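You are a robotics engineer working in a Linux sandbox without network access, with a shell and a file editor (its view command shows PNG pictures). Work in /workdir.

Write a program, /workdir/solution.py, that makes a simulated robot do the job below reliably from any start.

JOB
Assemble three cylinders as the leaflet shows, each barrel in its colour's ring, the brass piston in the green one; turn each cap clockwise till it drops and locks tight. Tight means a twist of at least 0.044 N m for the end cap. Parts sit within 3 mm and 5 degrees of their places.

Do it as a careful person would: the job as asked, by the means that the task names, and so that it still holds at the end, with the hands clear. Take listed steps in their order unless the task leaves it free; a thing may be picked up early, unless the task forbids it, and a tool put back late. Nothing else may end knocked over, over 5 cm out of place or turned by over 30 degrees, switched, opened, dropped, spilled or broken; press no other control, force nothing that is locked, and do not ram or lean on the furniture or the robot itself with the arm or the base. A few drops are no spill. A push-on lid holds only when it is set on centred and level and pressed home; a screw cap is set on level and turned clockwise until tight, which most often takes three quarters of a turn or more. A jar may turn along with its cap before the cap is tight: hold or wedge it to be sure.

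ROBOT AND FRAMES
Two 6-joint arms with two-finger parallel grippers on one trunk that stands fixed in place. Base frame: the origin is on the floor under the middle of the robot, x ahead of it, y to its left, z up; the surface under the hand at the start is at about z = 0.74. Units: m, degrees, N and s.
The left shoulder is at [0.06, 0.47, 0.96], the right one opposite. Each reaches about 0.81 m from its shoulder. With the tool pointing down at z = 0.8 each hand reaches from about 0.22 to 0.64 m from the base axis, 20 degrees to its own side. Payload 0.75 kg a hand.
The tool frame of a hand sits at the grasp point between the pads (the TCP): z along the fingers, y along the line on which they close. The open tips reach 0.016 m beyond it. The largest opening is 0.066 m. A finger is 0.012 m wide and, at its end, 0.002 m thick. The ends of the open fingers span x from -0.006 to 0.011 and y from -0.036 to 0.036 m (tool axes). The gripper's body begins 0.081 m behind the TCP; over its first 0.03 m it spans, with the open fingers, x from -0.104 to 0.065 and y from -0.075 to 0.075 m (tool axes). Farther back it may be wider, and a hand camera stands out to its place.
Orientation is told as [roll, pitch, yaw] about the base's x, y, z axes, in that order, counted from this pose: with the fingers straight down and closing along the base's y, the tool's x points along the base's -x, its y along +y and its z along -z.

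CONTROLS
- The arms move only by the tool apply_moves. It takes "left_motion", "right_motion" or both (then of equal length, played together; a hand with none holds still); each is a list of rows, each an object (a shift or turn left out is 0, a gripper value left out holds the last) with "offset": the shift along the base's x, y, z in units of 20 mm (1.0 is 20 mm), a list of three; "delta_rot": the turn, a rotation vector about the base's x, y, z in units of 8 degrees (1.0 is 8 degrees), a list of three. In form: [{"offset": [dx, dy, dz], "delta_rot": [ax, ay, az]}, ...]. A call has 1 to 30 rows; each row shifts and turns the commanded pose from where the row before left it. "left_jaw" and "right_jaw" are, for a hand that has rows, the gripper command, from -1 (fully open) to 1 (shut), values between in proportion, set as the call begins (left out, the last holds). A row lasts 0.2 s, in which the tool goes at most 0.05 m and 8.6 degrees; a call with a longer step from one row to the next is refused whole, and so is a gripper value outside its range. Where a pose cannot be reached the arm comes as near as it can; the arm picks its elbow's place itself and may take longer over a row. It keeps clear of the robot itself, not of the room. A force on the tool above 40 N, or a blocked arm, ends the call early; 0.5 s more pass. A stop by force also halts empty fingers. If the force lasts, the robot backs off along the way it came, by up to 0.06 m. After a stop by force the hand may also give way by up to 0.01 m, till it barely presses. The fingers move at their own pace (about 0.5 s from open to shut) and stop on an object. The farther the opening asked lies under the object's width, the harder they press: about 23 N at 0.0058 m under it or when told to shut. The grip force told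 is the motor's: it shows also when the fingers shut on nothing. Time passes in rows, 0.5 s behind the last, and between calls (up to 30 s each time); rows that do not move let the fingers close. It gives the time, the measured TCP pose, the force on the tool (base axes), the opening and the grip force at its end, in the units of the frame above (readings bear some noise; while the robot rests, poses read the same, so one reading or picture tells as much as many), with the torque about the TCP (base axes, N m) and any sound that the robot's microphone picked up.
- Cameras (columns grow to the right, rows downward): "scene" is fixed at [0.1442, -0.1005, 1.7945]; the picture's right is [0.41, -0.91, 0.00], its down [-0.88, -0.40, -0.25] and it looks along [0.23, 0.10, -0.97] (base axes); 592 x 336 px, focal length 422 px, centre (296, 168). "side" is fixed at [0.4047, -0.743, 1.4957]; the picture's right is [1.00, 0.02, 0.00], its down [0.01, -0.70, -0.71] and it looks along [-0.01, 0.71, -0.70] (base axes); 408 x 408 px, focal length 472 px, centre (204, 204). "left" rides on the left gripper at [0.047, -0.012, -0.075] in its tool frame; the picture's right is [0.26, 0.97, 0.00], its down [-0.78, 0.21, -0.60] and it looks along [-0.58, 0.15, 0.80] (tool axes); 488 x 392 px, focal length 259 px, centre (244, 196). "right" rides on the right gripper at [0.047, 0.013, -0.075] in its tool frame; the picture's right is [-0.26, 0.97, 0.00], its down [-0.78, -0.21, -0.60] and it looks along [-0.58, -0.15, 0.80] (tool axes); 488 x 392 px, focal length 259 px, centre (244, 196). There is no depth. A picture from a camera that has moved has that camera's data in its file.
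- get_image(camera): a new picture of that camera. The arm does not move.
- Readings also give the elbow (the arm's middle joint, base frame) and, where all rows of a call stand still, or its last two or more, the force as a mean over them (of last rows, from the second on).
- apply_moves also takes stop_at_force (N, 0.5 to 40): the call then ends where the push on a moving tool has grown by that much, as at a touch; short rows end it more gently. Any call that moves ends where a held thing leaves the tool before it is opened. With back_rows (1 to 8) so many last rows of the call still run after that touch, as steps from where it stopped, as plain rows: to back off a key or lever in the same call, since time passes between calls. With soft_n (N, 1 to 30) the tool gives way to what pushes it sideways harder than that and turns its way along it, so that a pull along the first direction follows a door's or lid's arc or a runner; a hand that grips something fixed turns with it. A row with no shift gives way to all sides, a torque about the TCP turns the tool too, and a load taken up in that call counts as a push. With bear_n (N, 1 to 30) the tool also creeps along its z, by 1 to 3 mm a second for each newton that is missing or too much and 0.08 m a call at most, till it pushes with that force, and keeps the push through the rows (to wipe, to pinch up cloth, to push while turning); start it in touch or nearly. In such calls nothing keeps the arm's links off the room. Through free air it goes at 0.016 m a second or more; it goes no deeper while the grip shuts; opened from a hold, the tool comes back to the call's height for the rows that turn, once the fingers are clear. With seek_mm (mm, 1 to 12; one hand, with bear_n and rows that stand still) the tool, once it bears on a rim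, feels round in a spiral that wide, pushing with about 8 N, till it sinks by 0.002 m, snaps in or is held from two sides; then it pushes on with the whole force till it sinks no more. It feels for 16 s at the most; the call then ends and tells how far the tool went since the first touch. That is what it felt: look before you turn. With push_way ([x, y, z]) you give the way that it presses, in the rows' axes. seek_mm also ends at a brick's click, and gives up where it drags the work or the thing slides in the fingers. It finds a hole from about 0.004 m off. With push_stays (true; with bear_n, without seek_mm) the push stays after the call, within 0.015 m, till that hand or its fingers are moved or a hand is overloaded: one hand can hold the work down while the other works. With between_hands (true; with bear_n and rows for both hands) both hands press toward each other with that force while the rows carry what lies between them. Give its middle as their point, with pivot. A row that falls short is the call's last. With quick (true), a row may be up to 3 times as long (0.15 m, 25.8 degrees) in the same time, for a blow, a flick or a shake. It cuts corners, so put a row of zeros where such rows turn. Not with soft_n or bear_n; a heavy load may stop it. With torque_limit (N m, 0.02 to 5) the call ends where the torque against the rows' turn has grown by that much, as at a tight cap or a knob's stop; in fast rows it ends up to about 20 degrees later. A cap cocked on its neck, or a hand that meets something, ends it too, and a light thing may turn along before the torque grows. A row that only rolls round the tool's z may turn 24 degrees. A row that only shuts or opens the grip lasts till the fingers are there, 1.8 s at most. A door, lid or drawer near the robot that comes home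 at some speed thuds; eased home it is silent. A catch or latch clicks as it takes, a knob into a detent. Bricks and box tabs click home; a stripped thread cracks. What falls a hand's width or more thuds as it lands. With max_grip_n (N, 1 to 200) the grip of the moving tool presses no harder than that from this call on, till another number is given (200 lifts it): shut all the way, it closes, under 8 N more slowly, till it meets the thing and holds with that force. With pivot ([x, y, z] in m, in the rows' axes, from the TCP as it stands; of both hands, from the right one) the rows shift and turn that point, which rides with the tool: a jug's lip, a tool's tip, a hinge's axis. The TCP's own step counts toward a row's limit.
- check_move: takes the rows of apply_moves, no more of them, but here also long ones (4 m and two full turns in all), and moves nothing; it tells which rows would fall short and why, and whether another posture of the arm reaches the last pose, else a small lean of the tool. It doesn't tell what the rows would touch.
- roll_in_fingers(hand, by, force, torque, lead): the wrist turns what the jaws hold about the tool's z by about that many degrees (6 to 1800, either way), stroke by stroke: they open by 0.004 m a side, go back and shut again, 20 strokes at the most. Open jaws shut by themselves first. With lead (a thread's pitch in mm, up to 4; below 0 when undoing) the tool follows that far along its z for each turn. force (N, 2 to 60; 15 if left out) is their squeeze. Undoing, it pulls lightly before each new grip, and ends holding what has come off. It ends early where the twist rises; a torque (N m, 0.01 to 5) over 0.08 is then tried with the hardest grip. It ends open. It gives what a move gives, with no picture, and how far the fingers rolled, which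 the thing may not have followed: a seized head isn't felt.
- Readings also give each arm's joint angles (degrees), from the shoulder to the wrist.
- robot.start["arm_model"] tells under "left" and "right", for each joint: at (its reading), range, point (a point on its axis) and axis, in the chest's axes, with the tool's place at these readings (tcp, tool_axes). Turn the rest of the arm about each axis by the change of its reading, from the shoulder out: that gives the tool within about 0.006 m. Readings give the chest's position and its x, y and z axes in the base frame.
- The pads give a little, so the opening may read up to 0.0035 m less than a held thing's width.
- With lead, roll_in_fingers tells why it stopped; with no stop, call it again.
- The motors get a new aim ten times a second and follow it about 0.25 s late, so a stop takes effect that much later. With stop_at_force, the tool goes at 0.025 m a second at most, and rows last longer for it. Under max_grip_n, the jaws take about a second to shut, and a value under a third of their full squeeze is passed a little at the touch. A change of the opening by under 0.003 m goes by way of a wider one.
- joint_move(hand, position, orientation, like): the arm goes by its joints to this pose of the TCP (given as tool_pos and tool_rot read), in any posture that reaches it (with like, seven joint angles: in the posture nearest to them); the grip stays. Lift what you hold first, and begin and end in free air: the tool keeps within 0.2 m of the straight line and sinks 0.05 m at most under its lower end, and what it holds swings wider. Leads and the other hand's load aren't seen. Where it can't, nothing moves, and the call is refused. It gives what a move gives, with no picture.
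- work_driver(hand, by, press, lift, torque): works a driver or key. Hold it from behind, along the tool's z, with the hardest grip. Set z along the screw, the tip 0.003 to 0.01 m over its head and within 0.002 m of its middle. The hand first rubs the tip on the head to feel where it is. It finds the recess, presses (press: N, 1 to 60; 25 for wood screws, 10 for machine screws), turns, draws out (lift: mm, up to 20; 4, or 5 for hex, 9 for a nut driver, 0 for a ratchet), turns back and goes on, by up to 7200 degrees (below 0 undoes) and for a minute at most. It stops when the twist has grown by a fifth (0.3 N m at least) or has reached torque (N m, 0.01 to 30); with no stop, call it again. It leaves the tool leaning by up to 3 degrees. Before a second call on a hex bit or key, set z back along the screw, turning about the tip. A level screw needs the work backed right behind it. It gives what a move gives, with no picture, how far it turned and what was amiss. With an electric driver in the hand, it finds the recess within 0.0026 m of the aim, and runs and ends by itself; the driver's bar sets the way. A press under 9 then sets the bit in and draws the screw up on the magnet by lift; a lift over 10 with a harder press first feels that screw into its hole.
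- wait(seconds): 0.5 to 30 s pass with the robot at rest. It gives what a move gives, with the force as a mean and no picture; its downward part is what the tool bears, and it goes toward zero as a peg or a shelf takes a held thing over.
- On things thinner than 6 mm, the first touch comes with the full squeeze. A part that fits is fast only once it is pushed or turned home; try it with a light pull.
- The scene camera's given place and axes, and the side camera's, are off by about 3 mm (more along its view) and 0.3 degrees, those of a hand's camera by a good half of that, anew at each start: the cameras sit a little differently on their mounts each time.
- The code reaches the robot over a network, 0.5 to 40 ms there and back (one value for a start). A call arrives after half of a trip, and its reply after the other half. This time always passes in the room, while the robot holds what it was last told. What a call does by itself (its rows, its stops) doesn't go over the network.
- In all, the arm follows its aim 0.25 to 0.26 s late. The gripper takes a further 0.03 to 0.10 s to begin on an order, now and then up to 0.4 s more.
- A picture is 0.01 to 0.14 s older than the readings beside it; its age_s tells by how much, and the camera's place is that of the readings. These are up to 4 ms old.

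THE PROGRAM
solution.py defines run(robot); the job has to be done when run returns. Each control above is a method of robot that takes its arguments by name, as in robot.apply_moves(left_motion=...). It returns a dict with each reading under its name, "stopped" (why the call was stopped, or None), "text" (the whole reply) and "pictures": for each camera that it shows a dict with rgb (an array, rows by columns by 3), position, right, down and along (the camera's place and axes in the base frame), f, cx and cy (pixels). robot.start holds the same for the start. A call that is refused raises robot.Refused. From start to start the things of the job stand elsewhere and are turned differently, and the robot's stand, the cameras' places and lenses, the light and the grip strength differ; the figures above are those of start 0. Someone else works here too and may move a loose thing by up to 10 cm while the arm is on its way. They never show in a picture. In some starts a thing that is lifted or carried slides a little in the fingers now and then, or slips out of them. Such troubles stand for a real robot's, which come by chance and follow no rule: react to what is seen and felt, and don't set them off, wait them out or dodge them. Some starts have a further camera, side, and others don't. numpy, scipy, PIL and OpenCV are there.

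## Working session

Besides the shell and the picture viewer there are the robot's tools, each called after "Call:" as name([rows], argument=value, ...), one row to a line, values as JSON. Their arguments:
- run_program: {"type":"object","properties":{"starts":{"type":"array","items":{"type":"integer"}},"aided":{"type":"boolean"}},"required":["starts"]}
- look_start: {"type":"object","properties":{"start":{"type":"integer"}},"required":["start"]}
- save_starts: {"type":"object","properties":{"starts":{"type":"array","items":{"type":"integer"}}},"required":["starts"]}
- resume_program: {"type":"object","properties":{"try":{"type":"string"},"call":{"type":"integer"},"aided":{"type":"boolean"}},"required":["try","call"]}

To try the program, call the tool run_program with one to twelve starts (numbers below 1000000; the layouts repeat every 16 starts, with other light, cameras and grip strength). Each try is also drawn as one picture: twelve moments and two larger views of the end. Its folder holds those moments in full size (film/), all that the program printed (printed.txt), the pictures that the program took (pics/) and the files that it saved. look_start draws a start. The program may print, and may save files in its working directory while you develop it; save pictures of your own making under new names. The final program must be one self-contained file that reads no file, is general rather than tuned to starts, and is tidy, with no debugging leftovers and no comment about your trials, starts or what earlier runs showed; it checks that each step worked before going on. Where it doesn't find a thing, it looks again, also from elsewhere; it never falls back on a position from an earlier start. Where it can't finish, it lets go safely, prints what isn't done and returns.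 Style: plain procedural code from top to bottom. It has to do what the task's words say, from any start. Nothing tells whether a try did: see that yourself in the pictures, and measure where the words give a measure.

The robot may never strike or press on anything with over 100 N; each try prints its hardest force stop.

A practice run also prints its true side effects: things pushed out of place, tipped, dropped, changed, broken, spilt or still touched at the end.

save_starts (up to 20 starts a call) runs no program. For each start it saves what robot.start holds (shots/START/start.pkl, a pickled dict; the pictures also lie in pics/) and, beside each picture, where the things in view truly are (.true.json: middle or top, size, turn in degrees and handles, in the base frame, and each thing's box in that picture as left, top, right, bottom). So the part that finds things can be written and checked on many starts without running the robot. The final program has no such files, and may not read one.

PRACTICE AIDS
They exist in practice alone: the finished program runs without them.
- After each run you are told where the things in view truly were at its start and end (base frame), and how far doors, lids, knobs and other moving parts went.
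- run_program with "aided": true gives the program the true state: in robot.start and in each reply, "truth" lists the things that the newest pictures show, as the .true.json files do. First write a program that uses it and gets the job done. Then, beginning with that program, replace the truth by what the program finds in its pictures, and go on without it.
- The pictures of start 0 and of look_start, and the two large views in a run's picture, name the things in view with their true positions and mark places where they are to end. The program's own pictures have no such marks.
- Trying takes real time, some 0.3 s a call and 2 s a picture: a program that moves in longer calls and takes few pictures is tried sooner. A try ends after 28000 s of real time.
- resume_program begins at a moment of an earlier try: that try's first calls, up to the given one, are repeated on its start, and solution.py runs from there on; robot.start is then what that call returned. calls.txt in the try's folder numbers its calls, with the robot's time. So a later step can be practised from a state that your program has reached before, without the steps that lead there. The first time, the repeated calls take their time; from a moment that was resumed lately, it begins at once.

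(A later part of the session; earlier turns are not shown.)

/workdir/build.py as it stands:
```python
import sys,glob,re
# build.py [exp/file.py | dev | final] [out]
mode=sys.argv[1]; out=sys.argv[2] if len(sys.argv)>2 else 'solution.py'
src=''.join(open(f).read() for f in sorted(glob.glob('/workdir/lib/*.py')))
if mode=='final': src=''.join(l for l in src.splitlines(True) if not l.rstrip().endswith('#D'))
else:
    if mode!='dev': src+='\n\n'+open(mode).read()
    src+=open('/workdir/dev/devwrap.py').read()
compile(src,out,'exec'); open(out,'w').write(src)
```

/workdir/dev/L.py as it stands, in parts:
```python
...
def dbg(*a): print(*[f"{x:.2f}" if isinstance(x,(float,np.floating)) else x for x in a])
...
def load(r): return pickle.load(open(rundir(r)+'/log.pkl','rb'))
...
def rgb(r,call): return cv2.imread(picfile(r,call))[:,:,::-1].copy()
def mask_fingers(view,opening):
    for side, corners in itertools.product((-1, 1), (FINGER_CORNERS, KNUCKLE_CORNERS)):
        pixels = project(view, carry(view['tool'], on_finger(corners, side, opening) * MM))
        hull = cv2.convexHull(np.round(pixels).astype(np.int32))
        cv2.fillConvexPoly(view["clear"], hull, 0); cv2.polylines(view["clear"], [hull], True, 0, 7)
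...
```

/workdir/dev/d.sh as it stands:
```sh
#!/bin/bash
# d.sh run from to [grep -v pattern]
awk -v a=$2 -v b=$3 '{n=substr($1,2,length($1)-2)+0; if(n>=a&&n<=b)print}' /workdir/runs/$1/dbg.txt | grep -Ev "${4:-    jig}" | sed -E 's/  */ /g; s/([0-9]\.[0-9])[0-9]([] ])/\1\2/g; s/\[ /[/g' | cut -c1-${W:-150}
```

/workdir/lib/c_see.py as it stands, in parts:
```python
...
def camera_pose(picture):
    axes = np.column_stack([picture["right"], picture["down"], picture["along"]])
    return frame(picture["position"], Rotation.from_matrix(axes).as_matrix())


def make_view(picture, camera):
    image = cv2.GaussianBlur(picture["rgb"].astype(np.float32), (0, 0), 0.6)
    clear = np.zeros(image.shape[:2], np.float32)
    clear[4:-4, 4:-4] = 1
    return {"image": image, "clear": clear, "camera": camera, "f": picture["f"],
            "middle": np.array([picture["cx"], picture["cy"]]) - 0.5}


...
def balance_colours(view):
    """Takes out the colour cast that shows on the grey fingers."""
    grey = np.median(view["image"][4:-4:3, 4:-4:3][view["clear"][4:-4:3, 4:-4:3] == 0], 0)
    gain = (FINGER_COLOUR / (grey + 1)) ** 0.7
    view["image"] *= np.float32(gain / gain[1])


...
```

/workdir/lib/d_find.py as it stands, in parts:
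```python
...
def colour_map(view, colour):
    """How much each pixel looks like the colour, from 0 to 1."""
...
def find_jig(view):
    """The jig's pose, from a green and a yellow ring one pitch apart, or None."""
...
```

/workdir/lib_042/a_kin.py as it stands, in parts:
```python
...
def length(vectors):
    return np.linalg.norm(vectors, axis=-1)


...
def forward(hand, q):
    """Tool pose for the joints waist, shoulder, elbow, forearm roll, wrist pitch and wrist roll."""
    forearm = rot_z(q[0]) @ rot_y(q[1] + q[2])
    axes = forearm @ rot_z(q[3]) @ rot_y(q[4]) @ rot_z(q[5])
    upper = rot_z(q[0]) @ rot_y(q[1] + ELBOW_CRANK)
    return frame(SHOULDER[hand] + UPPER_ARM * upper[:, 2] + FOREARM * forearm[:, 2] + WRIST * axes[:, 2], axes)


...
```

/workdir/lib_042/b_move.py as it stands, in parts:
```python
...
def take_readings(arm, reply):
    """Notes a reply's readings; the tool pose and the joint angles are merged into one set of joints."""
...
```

Call:
run_program(starts=[2000,3009,4002,5011,6012,7005,8014,9007,10004,11013,12006,13015])

```text
start 2000: the program ran to its end; ended at 924 s after 677 calls; force stops 0; side effects: none; picture: runs/043_start2000/film.png
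truly, at the start (base frame, m): wide-bore barrel middle [0.414, 0.263, 0.752], turned 66.0 degrees; large piston middle [0.331, -0.089, 0.751], turned -131.0 degrees; coil spring middle [0.522, -0.215, 0.748], turned 28.0 degrees; narrow-bore barrel middle [0.373, 0.155, 0.752], turned 6.0 degrees; small piston middle [0.389, -0.115, 0.751], turned -68.0 degrees; coil spring middle [0.65, -0.359, 0.748], turned 99.0 degrees; wide-bore barrel middle [0.388, 0.06, 0.752], turned 67.0 degrees; large piston middle [0.544, -0.128, 0.751], turned 85.0 degrees; coil spring middle [0.563, -0.186, 0.748], turned -47.0 degrees; end cap middle [0.398, -0.223, 0.764], turned -102.0 degrees; end cap middle [0.386, -0.28, 0.764], turned -67.0 degrees; end cap middle [0.374, -0.337, 0.764], turned -32.0 degrees; cap stand middle [0.386, -0.28, 0.752], turned -102.0 degrees; red tape gun middle [0.459, 0.419, 0.769], turned 10.0 degrees; small parts tray middle [0.52, -0.325, 0.744], turned -90.0 degrees; leaflet middle [0.735, -0.088, 0.873], turned -92.0 degrees
truly, at the end (base frame, m): wide-bore barrel middle [0.47, 0.0, 0.766], turned 133.0 degrees; large piston middle [0.47, 0.0, 0.767], turned 59.0 degrees; coil spring middle [0.47, -0.08, 0.769], turned -96.0 degrees; narrow-bore barrel middle [0.47, -0.08, 0.766], turned -5.0 degrees; small piston middle [0.47, -0.08, 0.767], turned 99.0 degrees; coil spring middle [0.469, -0.16, 0.769], turned -19.0 degrees; wide-bore barrel middle [0.47, -0.16, 0.766], turned -96.0 degrees; large piston middle [0.47, -0.16, 0.767], turned -42.0 degrees; end cap middle [0.47, -0.08, 0.779], turned -132.0 degrees; end cap middle [0.47, 0.0, 0.779], turned 8.0 degrees; end cap middle [0.47, -0.16, 0.779], turned 145.0 degrees; red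 tape gun middle [0.459, 0.419, 0.769], turned 10.0 degrees; black lead middle [0.378, -0.575, 0.743]; cap stand middle [0.386, -0.28, 0.752], turned -102.0 degrees; black plug middle [0.505, -0.551, 0.746], turned -90.0 degrees; small parts tray middle [0.52, -0.325, 0.744], turned -90.0 degrees
truly, parts that move: brown carton right bottom flap turns from 90 (shut) to 0 (open) degrees: -0 at the start, -0 to -0 on the way, -0 at the end; brown carton right wall turns from 90 (shut) to 0 (open) degrees: 2 at the start, 2 to 2 on the way, 2 at the end; brown carton back bottom flap turns from 90 (shut) to 0 (open) degrees: 0 at the start, 0 to 0 on the way, 0 at the end; brown carton back wall turns from 90 (shut) to 0 (open) degrees: 178 at the start, 178 to 178 on the way, 178 at the end

start 3009: the program ran to its end; ended at 1057 s after 760 calls; force stops 0; side effects: none; picture: runs/043_start3009/film.png
truly, at the start (base frame, m): wide-bore barrel middle [0.451, -0.089, 0.752], turned -165.0 degrees; large piston middle [0.382, -0.148, 0.751], turned 88.0 degrees; coil spring middle [0.585, 0.034, 0.748], turned -6.0 degrees; narrow-bore barrel middle [0.381, 0.039, 0.752], turned -120.0 degrees; small piston middle [0.734, -0.235, 0.751], turned 76.0 degrees; coil spring middle [0.5, -0.217, 0.75], turned -150.0 degrees; wide-bore barrel middle [0.42, 0.206, 0.752], turned 21.0 degrees; large piston middle [0.439, 0.032, 0.751], turned 10.0 degrees; coil spring middle [0.363, -0.276, 0.748], turned -123.0 degrees; end cap middle [0.433, -0.232, 0.764], turned -91.0 degrees; end cap middle [0.432, -0.29, 0.764], turned -56.0 degrees; end cap middle [0.431, -0.348, 0.764], turned -21.0 degrees; cap stand middle [0.432, -0.29, 0.752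], turned -91.0 degrees; small parts tray middle [0.57, -0.325, 0.744], turned -90.0 degrees; leaflet middle [0.75, 0.006, 0.873], turned -89.0 degrees; red tape gun middle [0.509, 0.419, 0.769], turned 10.0 degrees
truly, at the end (base frame, m): wide-bore barrel middle [0.52, 0.0, 0.766], turned -156.0 degrees; large piston middle [0.52, -0.16, 0.767], turned -109.0 degrees; narrow-bore barrel middle [0.52, -0.08, 0.766], turned 93.0 degrees; small piston middle [0.52, -0.08, 0.767], turned -83.0 degrees; wide-bore barrel middle [0.52, -0.16, 0.766], turned 75.0 degrees; large piston middle [0.52, -0.001, 0.767], turned -26.0 degrees; coil spring middle [0.52, -0.002, 0.769], turned 49.0 degrees; end cap middle [0.52, 0.0, 0.779], turned -35.0 degrees; end cap middle [0.52, -0.16, 0.779], turned -163.0 degrees; end cap middle [0.52, -0.08, 0.779], turned -30.0 degrees; red tape gun middle [0.509, 0.419, 0.769], turned 10.0 degrees; cap stand middle [0.431, -0.29, 0.752], turned -91.0 degrees; black lead middle [0.428, -0.575, 0.743]; black plug middle [0.555, -0.551, 0.746], turned -90.0 degrees; small parts tray middle [0.57, -0.325, 0.744], turned -90.0 degrees; brown carton back bottom flap middle [0.409, 0.685, 0.751], turned to 0.0 degrees (shut 90.0, open 0.0)
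truly, parts that move: brown carton back bottom flap turns from 90 (shut) to 0 (open) degrees: 0 at the start, 0 to 0 on the way, 0 at the end; brown carton right wall turns from 90 (shut) to 0 (open) degrees: 2 at the start, 2 to 2 on the way, 2 at the end; brown carton right bottom flap turns from 90 (shut) to 0 (open) degrees: -0 at the start, -0 to -0 on the way, -0 at the end; brown carton back wall turns from 90 (shut) to 0 (open) degrees: 178 at the start, 178 to 178 on the way, 178 at the end; brown carton back top flap turns from 90 (shut) to 0 (open) degrees: 0 at the start, 0 to 0 on the way, 0 at the end

start 4002: the program ran to its end; ended at 890 s after 668 calls; force stops 0; side effects: none; picture: runs/043_start4002/film.png
truly, at the start (base frame, m): wide-bore barrel middle [0.375, 0.156, 0.752], turned 2.0 degrees; large piston middle [0.595, -0.12, 0.751], turned -62.0 degrees; coil spring middle [0.59, -0.005, 0.748], turned 91.0 degrees; narrow-bore barrel middle [0.383, -0.021, 0.752], turned 120.0 degrees; small piston middle [0.563, -0.042, 0.751], turned 163.0 degrees; coil spring middle [0.645, -0.236, 0.748], turned 140.0 degrees; wide-bore barrel middle [0.536, 0.131, 0.752], turned 111.0 degrees; large piston middle [0.591, 0.092, 0.751], turned -151.0 degrees; coil spring middle [0.325, -0.093, 0.748], turned 35.0 degrees; end cap middle [0.43, -0.177, 0.764], turned -96.0 degrees; end cap middle [0.424, -0.235, 0.764], turned -61.0 degrees; end cap middle [0.419, -0.293, 0.764], turned -26.0 degrees; cap stand middle [0.424, -0.235, 0.752], turned -96.0 degrees; small parts tray middle [0.52, -0.225, 0.744], turned -90.0 degrees; leaflet middle [0.766, 0.087, 0.873], turned -82.0 degrees; red tape gun middle [0.459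, 0.519, 0.769], turned 10.0 degrees
truly, at the end (base frame, m): wide-bore barrel middle [0.47, 0.1, 0.766], turned -46.0 degrees; large piston middle [0.469, -0.059, 0.767], turned -163.0 degrees; coil spring middle [0.468, -0.058, 0.769], turned -22.0 degrees; narrow-bore barrel middle [0.47, 0.02, 0.766], turned 26.0 degrees; small piston middle [0.47, 0.02, 0.767], turned 94.0 degrees; coil spring middle [0.471, 0.02, 0.769], turned 67.0 degrees; wide-bore barrel middle [0.47, -0.06, 0.766], turned -84.0 degrees; large piston middle [0.47, 0.1, 0.767], turned 73.0 degrees; coil spring middle [0.47, 0.101, 0.769], turned -83.0 degrees; end cap middle [0.47, 0.02, 0.779], turned -91.0 degrees; end cap middle [0.47, -0.06, 0.779], turned -88.0 degrees; end cap middle [0.47, 0.1, 0.779], turned 74.0 degrees; black lead middle [0.378, -0.475, 0.743]; red tape gun middle [0.459, 0.519, 0.769], turned 10.0 degrees; black plug middle [0.505, -0.451, 0.746], turned -90.0 degrees; black plug middle [0.505, -0.499, 0.746], turned -90.0 degrees

start 5011: the program ran to its end; ended at 905 s after 676 calls; force stops 0; side effects: none; picture: runs/043_start5011/film.png
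truly, at the start (base frame, m): wide-bore barrel middle [0.271, 0.23, 0.752], turned -122.0 degrees; large piston middle [0.285, -0.163, 0.751], turned 89.0 degrees; coil spring middle [0.301, -0.027, 0.748], turned -106.0 degrees; narrow-bore barrel middle [0.358, 0.161, 0.752], turned -130.0 degrees; small piston middle [0.653, -0.324, 0.751], turned -165.0 degrees; coil spring middle [0.469, -0.134, 0.748], turned 21.0 degrees; wide-bore barrel middle [0.512, -0.033, 0.752], turned 161.0 degrees; large piston middle [0.234, -0.198, 0.751], turned 130.0 degrees; coil spring middle [0.504, -0.228, 0.748], turned 5.0 degrees; end cap middle [0.315, -0.223, 0.764], turned -76.0 degrees; end cap middle [0.329, -0.279, 0.764], turned -41.0 degrees; end cap middle [0.342, -0.335, 0.764], turned -6.0 degrees; cap stand middle [0.329, -0.279, 0.752], turned -76.0 degrees; small parts tray middle [0.47, -0.325, 0.744], turned -90.0 degrees; leaflet middle [0.706, -0.033, 0.873], turned -92.0 degrees; red tape gun middle [0.409, 0.419, 0.769], turned 10.0 degrees
truly, at the end (base frame, m): wide-bore barrel middle [0.42, 0.0, 0.766], turned 4.0 degrees; large piston middle [0.42, 0.001, 0.767], turned 36.0 degrees; coil spring middle [0.42, -0.08, 0.769], turned 100.0 degrees; narrow-bore barrel middle [0.42, -0.08, 0.766], turned -74.0 degrees; coil spring middle [0.421, -0.159, 0.769], turned -100.0 degrees; wide-bore barrel middle [0.42, -0.16, 0.766], turned -3.0 degrees; large piston middle [0.421, -0.159, 0.767], turned 15.0 degrees; end cap middle [0.42, -0.16, 0.779], turned 118.0 degrees; end cap middle [0.42, -0.08, 0.779], turned 162.0 degrees; end cap middle [0.42, 0.0, 0.779], turned 6.0 degrees; red tape gun middle [0.409, 0.419, 0.769], turned 10.0 degrees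; black plug middle [0.455, -0.551, 0.746], turned -90.0 degrees; small parts tray middle [0.47, -0.325, 0.744], turned -90.0 degrees; black lead middle [0.328, -0.575, 0.743]; cap stand middle [0.328, -0.279, 0.752], turned -76.0 degrees; black plug middle [0.455, -0.599, 0.746], turned -90.0 degrees
truly, parts that move: brown carton right wall turns from 90 (shut) to 0 (open) degrees: 2 at the start, 2 to 2 on the way, 2 at the end; brown carton right bottom flap turns from 90 (shut) to 0 (open) degrees: -0 at the start, -0 to -0 on the way, -0 at the end; brown carton right top flap turns from 90 (shut) to 0 (open) degrees: -0 at the start, -0 to -0 on the way, -0 at the end; brown carton back wall turns from 90 (shut) to 0 (open) degrees: 178 at the start, 178 to 178 on the way, 178 at the end; brown carton back bottom flap turns from 90 (shut) to 0 (open) degrees: 0 at the start, 0 to 0 on the way, 0 at the end; brown carton back top flap turns from 90 (shut) to 0 (open) degrees: 0 at the start, 0 to 0 on the way, 0 at the end

start 6012: the program ran to its end; ended at 929 s after 684 calls; force stops 0; side effects: none; picture: runs/043_start6012/film.png
truly, at the start (base frame, m): wide-bore barrel middle [0.269, 0.268, 0.752], turned 118.0 degrees; large piston middle [0.25, -0.283, 0.751], turned -1.0 degrees; coil spring middle [0.326, -0.095, 0.748], turned -52.0 degrees; narrow-bore barrel middle [0.285, 0.101, 0.752], turned 163.0 degrees; small piston middle [0.544, -0.081, 0.751], turned -173.0 degrees; wide-bore barrel middle [0.512, -0.026, 0.752], turned 76.0 degrees; large piston middle [0.498, -0.14, 0.751], turned -143.0 degrees; coil spring middle [0.319, -0.138, 0.748], turned -176.0 degrees; end cap middle [0.334, -0.205,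 0.764], turned -84.0 degrees; end cap middle [0.34, -0.262, 0.764], turned -49.0 degrees; end cap middle [0.346, -0.32, 0.764], turned -14.0 degrees; cap stand middle [0.34, -0.262, 0.752], turned -84.0 degrees; small parts tray middle [0.47, -0.275, 0.744], turned -90.0 degrees; red tape gun middle [0.409, 0.469, 0.769], turned 10.0 degrees; leaflet middle [0.722, -0.018, 0.873], turned -94.0 degrees
truly, at the end (base frame, m): wide-bore barrel middle [0.42, 0.05, 0.766], turned 71.0 degrees; large piston middle [0.42, 0.051, 0.767], turned 123.0 degrees; narrow-bore barrel middle [0.42, -0.031, 0.766], turned 166.0 degrees; small piston middle [0.42, -0.03, 0.767], turned 61.0 degrees; wide-bore barrel middle [0.419, -0.11, 0.766], turned -37.0 degrees; large piston middle [0.419, -0.11, 0.767], turned 96.0 degrees; coil spring middle [0.42, 0.05, 0.769], turned -64.0 degrees; end cap middle [0.42, 0.05, 0.779], turned -171.0 degrees; end cap middle [0.419, -0.11, 0.779], turned -153.0 degrees; end cap middle [0.42, -0.031, 0.779], turned 32.0 degrees; red tape gun middle [0.409, 0.469, 0.769], turned 10.0 degrees; black lead middle [0.328, -0.525, 0.743]; black plug middle [0.455, -0.501, 0.746], turned -90.0 degrees; black plug middle [0.455, -0.549, 0.746], turned -90.0 degrees; cap stand middle [0.34, -0.263, 0.752], turned -84.0 degrees; small parts tray middle [0.47, -0.275, 0.744], turned -90.0 degrees
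truly, parts that move: brown carton right top flap turns from 90 (shut) to 0 (open) degrees: -0 at the start, -0 to -0 on the way, -0 at the end; brown carton back wall turns from 90 (shut) to 0 (open) degrees: 178 at the start, 178 to 178 on the way, 178 at the end; brown carton right wall turns from 90 (shut) to 0 (open) degrees: 2 at the start, 2 to 2 on the way, 2 at the end; brown carton back bottom flap turns from 90 (shut) to 0 (open) degrees: 0 at the start, 0 to 0 on the way, 0 at the end

start 7005: the program ran to its end; ended at 977 s after 716 calls; force stops 0; side effects: none; picture: runs/043_start7005/film.png
truly, at the start (base frame, m): wide-bore barrel middle [0.36, 0.049, 0.752], turned 174.0 degrees; large piston middle [0.419, -0.09, 0.751], turned -153.0 degrees; coil spring middle [0.334, -0.228, 0.748], turned 120.0 degrees; narrow-bore barrel middle [0.556, 0.323, 0.752], turned 10.0 degrees; small piston middle [0.573, -0.01, 0.751], turned 113.0 degrees; coil spring middle [0.698, -0.237, 0.748], turned 75.0 degrees; wide-bore barrel middle [0.332, -0.114, 0.752], turned -168.0 degrees; large piston middle [0.545, -0.055, 0.751], turned 132.0 degrees; coil spring middle [0.607, -0.07, 0.748], turned -156.0 degrees; end cap middle [0.4, -0.221, 0.764], turned -93.0 degrees; end cap middle [0.398, -0.279, 0.764], turned -58.0 degrees; end cap middle [0.395, -0.337, 0.764], turned -23.0 degrees; cap stand middle [0.398, -0.279, 0.752], turned -93.0 degrees; small parts tray middle [0.52, -0.275, 0.744], turned -90.0 degrees; red tape gun middle [0.459, 0.469, 0.769], turned 10.0 degrees; black plug middle [0.505, -0.501, 0.746], turned -90.0 degrees
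truly, at the end (base frame, m): wide-bore barrel middle [0.47, 0.05, 0.766], turned 119.0 degrees; large piston middle [0.469, -0.11, 0.767], turned 61.0 degrees; coil spring middle [0.47, 0.052, 0.769], turned -133.0 degrees; narrow-bore barrel middle [0.47, -0.03, 0.766], turned -30.0 degrees; small piston middle [0.47, -0.03, 0.767], turned 28.0 degrees; coil spring middle [0.471, -0.03, 0.769], turned 21.0 degrees; wide-bore barrel middle [0.469, -0.11, 0.766], turned 118.0 degrees; large piston middle [0.47, 0.051, 0.767], turned 0.0 degrees; coil spring middle [0.468, -0.11, 0.769], turned 92.0 degrees; end cap middle [0.47, 0.05, 0.779], turned -120.0 degrees; end cap middle [0.47, -0.03, 0.779], turned -32.0 degrees; end cap middle [0.469, -0.11, 0.779], turned -117.0 degrees; red tape gun middle [0.459, 0.469, 0.769], turned 10.0 degrees; black lead middle [0.378, -0.525, 0.743]; black plug middle [0.505, -0.501, 0.746], turned -90.0 degrees; cap stand middle [0.396, -0.279, 0.752], turned -93.0 degrees
truly, parts that move: brown carton right bottom flap turns from 90 (shut) to 0 (open) degrees: -0 at the start, -0 to -0 on the way, -0 at the end; brown carton back bottom flap turns from 90 (shut) to 0 (open) degrees: 0 at the start, 0 to 0 on the way, 0 at the end; brown carton back wall turns from 90 (shut) to 0 (open) degrees: 178 at the start, 178 to 178 on the way, 178 at the end

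start 8014: the program ran to its end; ended at 923 s after 670 calls; force stops 0; side effects: none; picture: runs/043_start8014/film.png
truly, at the start (base frame, m): wide-bore barrel middle [0.477, 0.202, 0.752], turned 64.0 degrees; large piston middle [0.28, 0.051, 0.751], turned 146.0 degrees; coil spring middle [0.303, -0.291, 0.748], turned 162.0 degrees; narrow-bore barrel middle [0.491, 0.126, 0.752], turned -34.0 degrees; small piston middle [0.604, -0.254, 0.751], turned -156.0 degrees; coil spring middle [0.284, -0.002, 0.748], turned -43.0 degrees; wide-bore barrel middle [0.345, 0.023, 0.752], turned 33.0 degrees; large piston middle [0.471, -0.067, 0.751], turned 82.0 degrees; coil spring middle [0.581, -0.315, 0.748], turned -4.0 degrees; end cap middle [0.362, -0.127, 0.764], turned -121.0 degrees; end cap middle [0.332, -0.177, 0.764], turned -86.0 degrees; end cap middle [0.303, -0.227, 0.764], turned -51.0 degrees; cap stand middle [0.332, -0.177, 0.752], turned -121.0 degrees; small parts tray middle [0.47, -0.225, 0.744], turned -90.0 degrees; leaflet middle [0.667, -0.011, 0.873], turned -94.0 degrees; red tape gun middle [0.409, 0.519, 0.769], turned 10.0 degrees
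truly, at the end (base frame, m): wide-bore barrel middle [0.42, 0.1, 0.766], turned -99.0 degrees; large piston middle [0.42, 0.1, 0.767], turned 21.0 degrees; coil spring middle [0.42, -0.06, 0.769], turned 116.0 degrees; narrow-bore barrel middle [0.419, 0.02, 0.766], turned -180.0 degrees; small piston middle [0.42, 0.02, 0.767], turned 133.0 degrees; coil spring middle [0.42, 0.101, 0.769], turned -172.0 degrees; wide-bore barrel middle [0.419, -0.06, 0.766], turned -120.0 degrees; large piston middle [0.419, -0.06, 0.767], turned -62.0 degrees; coil spring middle [0.419, 0.02, 0.769], turned -152.0 degrees; end cap middle [0.42, 0.1, 0.779], turned 143.0 degrees; end cap middle [0.419, 0.02, 0.779], turned -56.0 degrees; end cap middle [0.419, -0.06, 0.779], turned 121.0 degrees; red tape gun middle [0.409, 0.519, 0.769], turned 10.0 degrees; black lead middle [0.328, -0.475, 0.743]; black plug middle [0.455, -0.451, 0.746], turned -90.0 degrees; black plug middle [0.455, -0.499, 0.746], turned -90.0 degrees

start 9007: the program ran to its end; ended at 881 s after 661 calls; force stops 0; side effects: none; picture: runs/043_start9007/film.png
truly, at the start (base frame, m): wide-bore barrel middle [0.571, 0.069, 0.752], turned -6.0 degrees; large piston middle [0.38, -0.105, 0.751], turned 11.0 degrees; coil spring middle [0.571, -0.153, 0.748], turned -126.0 degrees; narrow-bore barrel middle [0.41, -0.166, 0.752], turned -135.0 degrees; small piston middle [0.612, -0.396, 0.751], turned -16.0 degrees; coil spring middle [0.352, -0.037, 0.748], turned 47.0 degrees; wide-bore barrel middle [0.416, 0.126, 0.752], turned 161.0 degrees; large piston middle [0.394, 0.027, 0.751], turned -177.0 degrees; coil spring middle [0.286, -0.142, 0.748], turned 44.0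 degrees; end cap middle [0.403, -0.28, 0.764], turned -88.0 degrees; end cap middle [0.405, -0.338, 0.764], turned -53.0 degrees; end cap middle [0.407, -0.396, 0.764], turned -18.0 degrees; cap stand middle [0.405, -0.338, 0.752], turned -88.0 degrees; small parts tray middle [0.52, -0.325, 0.744], turned -90.0 degrees; leaflet middle [0.765, -0.118, 0.873], turned -83.0 degrees; black plug middle [0.505, -0.551, 0.746], turned -90.0 degrees
truly, at the end (base frame, m): wide-bore barrel middle [0.47, 0.0, 0.766], turned -60.0 degrees; large piston middle [0.471, 0.0, 0.767], turned -164.0 degrees; narrow-bore barrel middle [0.47, -0.08, 0.766], turned 16.0 degrees; small piston middle [0.47, -0.08, 0.767], turned -115.0 degrees; coil spring middle [0.47, -0.16, 0.769], turned -93.0 degrees; wide-bore barrel middle [0.47, -0.16, 0.766], turned 89.0 degrees; large piston middle [0.47, -0.159, 0.767], turned 31.0 degrees; coil spring middle [0.471, 0.001, 0.769], turned -127.0 degrees; end cap middle [0.47, 0.0, 0.779], turned 63.0 degrees; end cap middle [0.47, -0.16, 0.779], turned -153.0 degrees; end cap middle [0.47, -0.08, 0.779], turned 135.0 degrees; red tape gun middle [0.459, 0.419, 0.769], turned 10.0 degrees; cap stand middle [0.404, -0.338, 0.752], turned -87.0 degrees; black lead middle [0.378, -0.575, 0.743]; black plug middle [0.505, -0.551, 0.746], turned -90.0 degrees; small parts tray middle [0.52, -0.325, 0.744], turned -90.0 degrees
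truly, parts that move: brown carton right bottom flap turns from 90 (shut) to 0 (open) degrees: -0 at the start, -0 to -0 on the way, -0 at the end; brown carton right wall turns from 90 (shut) to 0 (open) degrees: 2 at the start, 2 to 2 on the way, 2 at the end; brown carton back bottom flap turns from 90 (shut) to 0 (open) degrees: 0 at the start, 0 to 0 on the way, 0 at the end; brown carton back wall turns from 90 (shut) to 0 (open) degrees: 178 at the start, 178 to 178 on the way, 178 at the end; brown carton back top flap turns from 90 (shut) to 0 (open) degrees: 0 at the start, 0 to 0 on the way, 0 at the end

start 10004: the program ran to its end; ended at 977 s after 726 calls; force stops 0; side effects: none; picture: runs/043_start10004/film.png
truly, at the start (base frame, m): wide-bore barrel middle [0.533, -0.058, 0.752], turned 108.0 degrees; large piston middle [0.415, 0.05, 0.751], turned 60.0 degrees; coil spring middle [0.514, -0.135, 0.748], turned -40.0 degrees; narrow-bore barrel middle [0.38, 0.294, 0.752], turned -123.0 degrees; small piston middle [0.336, -0.002, 0.751], turned 100.0 degrees; coil spring middle [0.594, -0.172, 0.75], turned 30.0 degrees; wide-bore barrel middle [0.387, 0.206, 0.752], turned -31.0 degrees; large piston middle [0.419, -0.099, 0.751], turned 39.0 degrees; coil spring middle [0.293, -0.125, 0.748], turned -6.0 degrees; end cap middle [0.389, -0.167, 0.764], turned -76.0 degrees; end cap middle [0.403, -0.223, 0.764], turned -41.0 degrees; end cap middle [0.417, -0.279, 0.764], turned -6.0 degrees; cap stand middle [0.403, -0.223, 0.752], turned -76.0 degrees; small parts tray middle [0.528, -0.239, 0.744], turned -95.0 degrees; red tape gun middle [0.459, 0.519, 0.769], turned 10.0 degrees; leaflet middle [0.748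, 0.045, 0.873], turned -93.0 degrees
truly, at the end (base frame, m): wide-bore barrel middle [0.471, 0.1, 0.766], turned -46.0 degrees; large piston middle [0.47, 0.1, 0.767], turned -74.0 degrees; coil spring middle [0.47, -0.06, 0.769], turned -167.0 degrees; small piston middle [0.471, 0.02, 0.767], turned 22.0 degrees; coil spring middle [0.471, 0.019, 0.769], turned -41.0 degrees; wide-bore barrel middle [0.47, -0.06, 0.766], turned -39.0 degrees; large piston middle [0.47, -0.059, 0.767], turned -85.0 degrees; coil spring middle [0.47, 0.1, 0.769], turned -114.0 degrees; end cap middle [0.47, -0.06, 0.779], turned 81.0 degrees; end cap middle [0.471, 0.1, 0.779], turned -47.0 degrees; end cap middle [0.47, 0.02, 0.779], turned 14.0 degrees; black lead middle [0.378, -0.475, 0.743]; red tape gun middle [0.459, 0.519, 0.769], turned 10.0 degrees; black plug middle [0.505, -0.451, 0.746], turned -90.0 degrees; black plug middle [0.505, -0.499, 0.746], turned -90.0 degrees; blue lead middle [0.379, -0.625, 0.743]

start 11013: the program ran to its end; ended at 535 s after 357 calls; force stops 0; side effects: none; picture: runs/043_start11013/film.png
truly, at the start (base frame, m): wide-bore barrel middle [0.343, 0.224, 0.752], turned -179.0 degrees; large piston middle [0.312, 0.042, 0.751], turned -76.0 degrees; coil spring middle [0.258, 0.035, 0.748], turned -170.0 degrees; narrow-bore barrel middle [0.268, -0.063, 0.752], turned 143.0 degrees; small piston middle [0.349, -0.025, 0.751], turned 125.0 degrees; coil spring middle [0.247, -0.256, 0.748], turned 125.0 degrees; wide-bore barrel middle [0.288, 0.156, 0.752], turned 125.0 degrees; large piston middle [0.467, 0.199, 0.751], turned -134.0 degrees; coil spring middle [0.296, -0.28, 0.748], turned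 -106.0 degrees; end cap middle [0.377, -0.173, 0.764], turned -101.0 degrees; end cap middle [0.366, -0.23, 0.764], turned -66.0 degrees; end cap middle [0.355, -0.287, 0.764], turned -31.0 degrees; cap stand middle [0.366, -0.23, 0.752], turned -101.0 degrees; small parts tray middle [0.47, -0.225, 0.744], turned -90.0 degrees; leaflet middle [0.703, 0.005, 0.873], turned -94.0 degrees; red tape gun middle [0.409, 0.519, 0.769], turned 10.0 degrees
truly, at the end (base frame, m): wide-bore barrel middle [0.42, 0.1, 0.766], turned -129.0 degrees; large piston middle [0.42, -0.06, 0.767], turned -12.0 degrees; coil spring middle [0.42, 0.099, 0.769], turned -137.0 degrees; narrow-bore barrel middle [0.42, 0.02, 0.766], turned 171.0 degrees; small piston middle [0.42, 0.02, 0.767], turned 136.0 degrees; coil spring middle [0.247, -0.256, 0.748], turned 125.0 degrees; wide-bore barrel middle [0.42, -0.061, 0.766], turned -89.0 degrees; large piston middle [0.419, 0.101, 0.767], turned -162.0 degrees; coil spring middle [0.296, -0.28, 0.748], turned -106.0 degrees; end cap middle [0.377, -0.173, 0.764], turned -101.0 degrees; end cap middle [0.366, -0.23, 0.764], turned -66.0 degrees; end cap middle [0.355, -0.287, 0.764], turned -31.0 degrees; red tape gun middle [0.409, 0.519, 0.769], turned 10.0 degrees; brown carton right wall middle [0.395, 0.75, 0.744], turned to 2.0 degrees (shut 90.0, open 0.0); brown carton right bottom flap middle [0.313, 0.75, 0.744], turned to -0.0 degrees (shut 90.0, open 0.0)
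truly, parts that move: brown carton right wall turns from 90 (shut) to 0 (open) degrees: 2 at the start, 2 to 2 on the way, 2 at the end; brown carton right bottom flap turns from 90 (shut) to 0 (open) degrees: -0 at the start, -0 to -0 on the way, -0 at the end
Stopped: the spring is not where it was
Not done: the spring for the green ring
Not done: the spring for the white ring
Not done: the cap for the yellow ring
Not done: the cap for the green ring
Not done: the cap for the white ring

start 12006: the program ran to its end; ended at 874 s after 653 calls; force stops 0; side effects: none; picture: runs/043_start12006/film.png
truly, at the start (base frame, m): wide-bore barrel middle [0.586, -0.059, 0.752], turned 178.0 degrees; large piston middle [0.525, -0.108, 0.751], turned 75.0 degrees; coil spring middle [0.41, 0.045, 0.748], turned 141.0 degrees; narrow-bore barrel middle [0.308, -0.073, 0.752], turned -87.0 degrees; small piston middle [0.387, -0.298, 0.751], turned 52.0 degrees; coil spring middle [0.418, -0.175, 0.748], turned 9.0 degrees; wide-bore barrel middle [0.351, 0.045, 0.752], turned -71.0 degrees; large piston middle [0.723, -0.351, 0.751], turned -25.0 degrees; coil spring middle [0.419, -0.212, 0.748], turned 40.0 degrees; end cap middle [0.324, -0.173, 0.764], turned -101.0 degrees; end cap middle [0.313, -0.23, 0.764], turned -66.0 degrees; end cap middle [0.302, -0.287, 0.764], turned -31.0 degrees; cap stand middle [0.313, -0.23, 0.752], turned -101.0 degrees; small parts tray middle [0.52, -0.325, 0.744], turned -90.0 degrees; black plug middle [0.505, -0.551, 0.746], turned -90.0 degrees; black lead middle [0.378, -0.575, 0.743]
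truly, at the end (base frame, m): wide-bore barrel middle [0.47, 0.0, 0.766], turned 59.0 degrees; large piston middle [0.471, 0.0, 0.767], turned -46.0 degrees; coil spring middle [0.469, -0.081, 0.769], turned -11.0 degrees; narrow-bore barrel middle [0.469, -0.08, 0.766], turned 34.0 degrees; small piston middle [0.469, -0.08, 0.767], turned -130.0 degrees; wide-bore barrel middle [0.47, -0.16, 0.766], turned 135.0 degrees; large piston middle [0.469, -0.161, 0.767], turned -134.0 degrees; end cap middle [0.469, -0.08, 0.779], turned 37.0 degrees; end cap middle [0.47, -0.16, 0.779], turned 136.0 degrees; end cap middle [0.47, 0.0, 0.779], turned -63.0 degrees; red tape gun middle [0.459, 0.419, 0.769], turned 10.0 degrees; black lead middle [0.378, -0.575, 0.743]; black plug middle [0.505, -0.551, 0.746], turned -90.0 degrees; small parts tray middle [0.52, -0.325, 0.744], turned -90.0 degrees; black plug middle [0.505, -0.599, 0.746], turned -90.0 degrees; cap stand middle [0.312, -0.231, 0.752], turned -101.0 degrees
truly, parts that move: brown carton right wall turns from 90 (shut) to 0 (open) degrees: 2 at the start, 2 to 2 on the way, 2 at the end; brown carton right bottom flap turns from 90 (shut) to 0 (open) degrees: -0 at the start, -0 to -0 on the way, -0 at the end; brown carton back bottom flap turns from 90 (shut) to 0 (open) degrees: 0 at the start, 0 to 0 on the way, 0 at the end; brown carton back wall turns from 90 (shut) to 0 (open) degrees: 178 at the start, 178 to 178 on the way, 178 at the end

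start 13015: the program ran to its end; ended at 877 s after 643 calls; force stops 0; side effects: none; picture: runs/043_start13015/film.png
truly, at the start (base frame, m): wide-bore barrel middle [0.445, 0.066, 0.752], turned 87.0 degrees; large piston middle [0.194, -0.32, 0.751], turned -65.0 degrees; narrow-bore barrel middle [0.305, -0.033, 0.752], turned 53.0 degrees; small piston middle [0.42, -0.236, 0.751], turned 70.0 degrees; coil spring middle [0.473, -0.068, 0.748], turned -165.0 degrees; wide-bore barrel middle [0.306, 0.093, 0.752], turned 38.0 degrees; large piston middle [0.26, -0.227, 0.751], turned -28.0 degrees; coil spring middle [0.558, -0.381, 0.748], turned 85.0 degrees; end cap middle [0.271, -0.33, 0.764], turned -93.0 degrees; end cap middle [0.268, -0.388, 0.764], turned -58.0 degrees; end cap middle [0.265, -0.446, 0.764], turned -23.0 degrees; small parts tray middle [0.42, -0.375, 0.744], turned -90.0 degrees; cap stand middle [0.268, -0.388, 0.752], turned -93.0 degrees; leaflet middle [0.649, -0.101, 0.873], turned -107.0 degrees; red tape gun middle [0.359, 0.369, 0.769], turned 10.0 degrees
truly, at the end (base frame, m): wide-bore barrel middle [0.37, -0.049, 0.766], turned 145.0 degrees; large piston middle [0.37, -0.21, 0.767], turned -153.0 degrees; narrow-bore barrel middle [0.369, -0.13, 0.766], turned -84.0 degrees; small piston middle [0.369, -0.13, 0.767], turned -45.0 degrees; wide-bore barrel middle [0.37, -0.21, 0.766], turned -83.0 degrees; large piston middle [0.37, -0.05, 0.767], turned -102.0 degrees; coil spring middle [0.37, -0.212, 0.769], turned 56.0 degrees; end cap middle [0.37, -0.049, 0.779], turned 24.0 degrees; end cap middle [0.369, -0.13, 0.779], turned 153.0 degrees; end cap middle [0.37, -0.21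, 0.779], turned -78.0 degrees; red tape gun middle [0.359, 0.369, 0.769], turned 10.0 degrees; small parts tray middle [0.42, -0.375, 0.744], turned -90.0 degrees; cap stand middle [0.268, -0.388, 0.752], turned -93.0 degrees; brown carton right wall middle [0.345, 0.6, 0.744], turned to 2.0 degrees (shut 90.0, open 0.0); black plug middle [0.405, -0.601, 0.746], turned -90.0 degrees; brown carton back wall middle [0.345, 0.635, 0.751], turned to 178.0 degrees (shut 90.0, open 0.0)
truly, parts that move: brown carton right wall turns from 90 (shut) to 0 (open) degrees: 2 at the start, 2 to 2 on the way, 2 at the end; brown carton back wall turns from 90 (shut) to 0 (open) degrees: 178 at the start, 178 to 178 on the way, 178 at the end; brown carton right top flap turns from 90 (shut) to 0 (open) degrees: -0 at the start, -0 to -0 on the way, -0 at the end; brown carton right bottom flap turns from 90 (shut) to 0 (open) degrees: -0 at the start, -0 to -0 on the way, -0 at the end; brown carton back top flap turns from 90 (shut) to 0 (open) degrees: 0 at the start, 0 to 0 on the way, 0 at the end; brown carton back bottom flap turns from 90 (shut) to 0 (open) degrees: 0 at the start, 0 to 0 on the way, 0 at the end
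```

```bash
cd /workdir && python3 - <<'EOF'
import glob,cv2,numpy as np
F=sorted(glob.glob('runs/043_start11013/pics/*.png'))[-24:]
T=[]
for f in F:
    t=cv2.resize(cv2.imread(f),(244,196),interpolation=cv2.INTER_AREA); cv2.putText(t,f.split('/')[-1][:-4],(2,14),0,.5,(0,0,255),1); T.append(t)
cv2.imwrite('dev/m1.png',np.vstack([np.hstack(T[i:i+6]) for i in range(0,24,6)]))
EOF
python3 build.py dev
```

```text
(no output)
```

View /workdir/dev/m1.png

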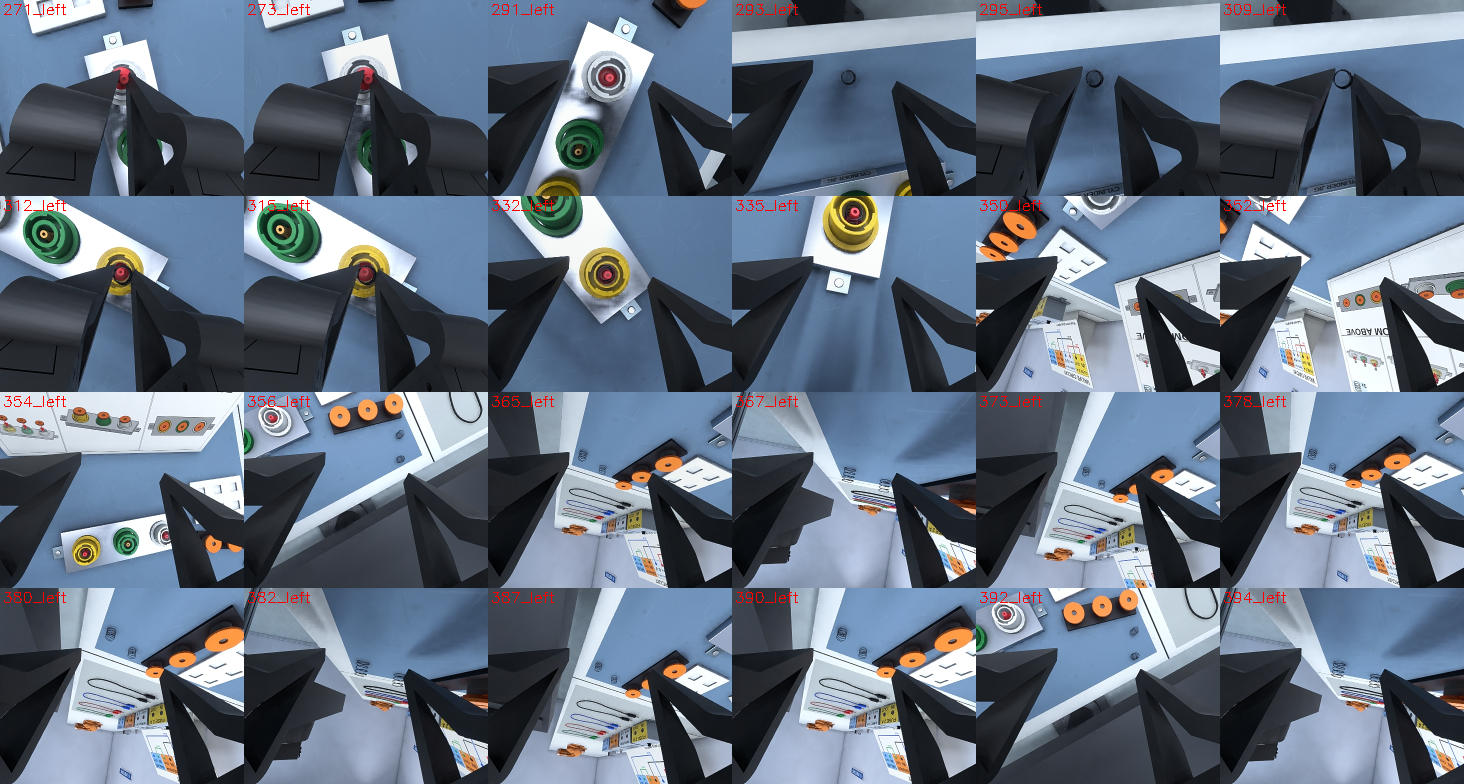

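Call:
run_program(starts=[11013], aided=true)

```text
start 11013: the program ran to its end; ended at 557 s after 377 calls; force stops 0; side effects: none; picture: runs/044_start11013/film.png
truly, at the start (base frame, m): wide-bore barrel middle [0.343, 0.224, 0.752], turned -179.0 degrees; large piston middle [0.312, 0.042, 0.751], turned -76.0 degrees; coil spring middle [0.258, 0.035, 0.748], turned -170.0 degrees; narrow-bore barrel middle [0.268, -0.063, 0.752], turned 143.0 degrees; small piston middle [0.349, -0.025, 0.751], turned 125.0 degrees; coil spring middle [0.247, -0.256, 0.748], turned 125.0 degrees; wide-bore barrel middle [0.288, 0.156, 0.752], turned 125.0 degrees; large piston middle [0.467, 0.199, 0.751], turned -134.0 degrees; coil spring middle [0.296, -0.28, 0.748], turned -106.0 degrees; end cap middle [0.377, -0.173, 0.764], turned -101.0 degrees; end cap middle [0.366, -0.23, 0.764], turned -66.0 degrees; end cap middle [0.355, -0.287, 0.764], turned -31.0 degrees; cap stand middle [0.366, -0.23, 0.752], turned -101.0 degrees; small parts tray middle [0.47, -0.225, 0.744], turned -90.0 degrees; leaflet middle [0.703, 0.005, 0.873], turned -94.0 degrees; red tape gun middle [0.409, 0.519, 0.769], turned 10.0 degrees
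truly, at the end (base frame, m): wide-bore barrel middle [0.42, 0.1, 0.766], turned -130.0 degrees; large piston middle [0.42, -0.061, 0.767], turned -11.0 degrees; coil spring middle [0.42, 0.099, 0.769], turned -132.0 degrees; narrow-bore barrel middle [0.42, 0.02, 0.766], turned 165.0 degrees; small piston middle [0.42, 0.02, 0.767], turned 133.0 degrees; coil spring middle [0.247, -0.256, 0.748], turned 125.0 degrees; wide-bore barrel middle [0.42, -0.06, 0.766], turned -86.0 degrees; large piston middle [0.419, 0.1, 0.767], turned -165.0 degrees; coil spring middle [0.296, -0.28, 0.748], turned -106.0 degrees; end cap middle [0.377, -0.173, 0.764], turned -101.0 degrees; end cap middle [0.366, -0.23, 0.764], turned -66.0 degrees; end cap middle [0.355, -0.287, 0.764], turned -31.0 degrees; red tape gun middle [0.409, 0.519, 0.769], turned 10.0 degrees; brown carton right wall middle [0.395, 0.75, 0.744], turned to 2.0 degrees (shut 90.0, open 0.0); brown carton right bottom flap middle [0.313, 0.75, 0.744], turned to -0.0 degrees (shut 90.0, open 0.0)
truly, parts that move: brown carton right wall turns from 90 (shut) to 0 (open) degrees: 2 at the start, 2 to 2 on the way, 2 at the end; brown carton right bottom flap turns from 90 (shut) to 0 (open) degrees: -0 at the start, -0 to -0 on the way, -0 at the end
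Stopped: no spring is to be seen
Not done: the spring for the green ring
Not done: the spring for the white ring
Not done: the cap for the yellow ring
Not done: the cap for the green ring
Not done: the cap for the white ring
calls 377 real 248 cpu 51
```

```bash
cd /workdir && cp solution_042.py solution.py; cd dev; W=420 ./d.sh 044_start11013 0 40 'xxxx' | cut -c1-420; echo ...; W=130 ./d.sh 044_start11013 40 400 'jig|slides|held|axis|grip|closed|lower|inner|gap|barrel 0|unsettled|examine' | cut -c1-130 | head -60
```

```text
[8] jig left 0.8 [18.4 11.4 -11.7 3.5 -1.7 -2.3]
[12] jig left 0.9 [2.4 -6.6 5.7 -0.1 0.0 0.0]
[16] jig right 0.8 [1.1 3.6 -2.5 1.4 1.4 -3.6]
[20] jig right 0.9 [1.8 1.8 3.9 0.4 -0.8 -179.5]
[20] jig left 0.8 [0.7 0.8 -0.2 0.0 -0.5 -0.0]
[20] jig left 0.9 [0.8 -0.2 2.5 0.1 -0.5 -0.0]
[20] jig right 0.0 [6.3 -8.2 -0.6 1.1 -4.9 -0.2]
[20] jig right 0.0 [2.9 10.6 0.3 2.1 4.7 -0.8]
[20] jig right 0.1 [-8.6 -26.7 -16.1 -6.8 7.7 -4.7]
[26] jig left 0.8 [4.7 1.2 2.6 0.0 -0.9 -0.2]
[29] jig left 0.9 [0.7 0.8 1.4 0.1 -0.4 -0.0]
[31] jig left 0.9 [1.0 0.4 0.9 0.1 -0.8 0.1 ]
[33] jig left 0.9 [1.0 0.2 0.6 0.3 -0.5 0.2]
[33] PARTS brass piston 339,-20 0.8 | cap 358,-228 0.8 | cap 368,-170 0.9 | green barrel 258,-59 0.9 | red piston 301,47 0.8 | red piston 459,207 0.8 | spring 237,-255 0.6 | spring 287,-278 0.6 | spring 443,87 0.5 | spring 248,39 0.7 | white barrel 280,158 0.9 | yellow barrel 332,232 0.92
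[33] STEP yellow barrel yellow
[33] plan yellow barrel [332.3 232.8 740.0] left tilt -20.0 yaw 330.0 cost 0.0 True
[35] jig left 0.9 [-2.3 2.5 -0.1 0.3 0.3 -0.0]
[35] examine yellow barrel 0.9 [0.0 -0.9 0.0] lean 0.2 T<barrel 343,224,752 y-179 t0>
[37] examine yellow barrel 0.8 [-0.6 0.4 -0.5] lean 0.3 T<barrel 343,224,752 y-179 t0>
...
[67] STEP green barrel green
[67] plan green barrel [258.8 -59.3 739.3] left tilt -20.0 yaw 80.0 cost 0.0 True
[108] STEP white barrel white
[108] plan white barrel [277.4 162.3 739.0] left tilt -27.0 yaw 310.0 cost 0.0 True
[151] STEP red piston yellow
[151] plan red piston [459.5 207.0 740. ] left tilt -20.0 yaw 0.0 cost 0.0 True
[189] STEP brass piston green
[189] plan brass piston [339.4 -20.7 740. ] left tilt -20.0 yaw 100.0 cost 0.0 True
[220] STEP red piston white
[220] plan red piston [301.9 47.4 740. ] left tilt -27.0 yaw 0.0 cost 0.1 True
[271] STEP spring yellow
[271] plan spring [248.4 40.1 740. ] left tilt -27.0 yaw 340.0 cost 0.0 True
[305] STEP spring green
[305] plan spring [443.5 87.0 753.9] left tilt -20.0 yaw 150.0 cost 0.1 True
[308] TROUBLE the spring is not where it was
[311] STEP spring green
[311] TROUBLE the spring is not where it was
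[314] STEP spring green
[314] TROUBLE the spring is not where it was
[317] STEP spring green
[319] TROUBLE the spring is not where it was
[322] STEP spring green
[324] TROUBLE the spring is not where it was
[327] STEP spring green
[327] TROUBLE the spring is not where it was
[330] STEP spring green
[334] TROUBLE the spring is not where it was
[337] STEP spring green
[339] TROUBLE the spring is not where it was
[342] STEP spring green
[350] TROUBLE the spring is not where it was
[353] STEP spring green
[373] TROUBLE no spring is to be seen
```

```bash
cd /workdir/dev && cat > t62.py <<'EOF'
from L import *
import re
r='044_start11013'; D=load(r)
N=[n for n in D['notes'] if n['tag']=='survey']
print([n['view']['call'] for n in N])
n=[n for n in N if n['view']['call']==20][0]
l=D['log'][19][2]; pic=dict(l['pictures']['right'],rgb=rgb(r,20))
v=make_view(pic,camera_pose(pic)); a={'hand':'right'}; take_readings(a,D['log'][18][2]); v['tool']=forward('right',a['q']); mask_fingers(v,a['opening']); balance_colours(v)
print(find_jig(v))
im=np.hstack([pic['rgb'][:,:,::-1],np.uint8(255*np.dstack([colour_map(v,'white'),colour_map(v,'green'),colour_map(v,'yellow')]))])
cv2.imwrite('m2.png',im)
dev=[]
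for f in sorted(glob.glob('/workdir/runs/0[34]*/dbg.txt')):
    for l in open(f):
        m=re.match(r'\[(\d+)\] +jig (\w+) ([\d.]+) \[(.*)\]',l)
        if m and float(m[3])>.55:
            x=np.array(m[4].split(),float); dev.append((length(x[:3]),length(x[3:]),int(m[1]),f.split('/')[-2],float(m[3])))
print(len(dev)); print([(round(a),round(b),c,d[2:]) for a,b,c,d,e in sorted(dev)[-10:]]); print([(round(a),round(b),c,d[2:]) for a,b,c,d,e in sorted(dev,key=lambda x:x[1])[-10:]])
EOF
python3 t62.py; cat t54.py; grep -n -A24 'def sight_jig' ../lib/f_survey.py | tail -8
```

```text
[8, 10, 12, 16, 18, 20, 26, 29, 31, 33]
None
4872
[(28, 10, 12, '5_start12'), (28, 5, 16, '6_start4'), (28, 5, 16, '3_start4'), (30, 4, 16, '5_start12'), (30, 4, 16, '6_start12'), (30, 5, 16, '0_start52'), (31, 4, 16, '4_start12'), (32, 6, 16, '7_start36'), (48, 5, 21, '5_start13'), (49, 4, 13, '5_start13')]
[(24, 6, 8, '0_start55'), (27, 6, 8, '7_start39'), (22, 7, 8, '1_start71'), (16, 7, 20, '0_start44'), (16, 8, 20, '1_start60'), (23, 9, 20, '4_start12'), (26, 9, 12, '4_start12'), (27, 10, 12, '6_start12'), (28, 10, 12, '5_start12'), (5, 180, 20, '4_start11013')]
from L import *
# survey regression: misses and false finds against the truth
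dbg=lambda *a:None
K={'wide-bore barrel':'barrel','narrow-bore barrel':'green barrel','large piston':'red piston','small piston':'brass piston','coil spring':'spring','end cap':'cap'}
for d in sorted(sum([glob.glob('/workdir/runs/%s*'%a) for a in sys.argv[1:]],[])):
    r=d.split('/')[-1]; D=load(r); m=[n for n in D['notes'] if n['tag']=='mat'][0]
    w=dict(jig=m['jig'],leaflet=m['leaflet'],stand=[],loose=[],fitted=[],misses=[]); T=[]
    for n in D['notes']:
        if n['tag']=='survey':
            note_parts(w,noteview(r,n))
    for l in D['log'][:m['call']]:
        for t in l[2].get('truth',[]):
            if t['name'] in K and not any(length(np.subtract(t['centre'],u['centre']))<0.005 for u in T): T.append(t)
    same=lambda p,t:K[t['name']] in p['kind'] and length(p['pose'][:2,3]-t['centre'][:2])<0.012
    print(r,'MISS',[(K[t['name']],t['centre'][:2]) for t in T if not any(same(p,t) for p in w['loose'])],'FALSE',[(p['kind'],p['pose'][:2,3],round(float(p['score']),2)) for p in w['loose'] if not any(same(p,t) for t in T)])
42-    seen = invert(view["tool"]) @ seen
43-    reckon_camera(view)
44-    return view["tool"] @ seen
45-
46-
47-def look(world, arm):
48-    view = hand_view(arm)
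49-    view["jig"] = sight_jig(world, view)
```

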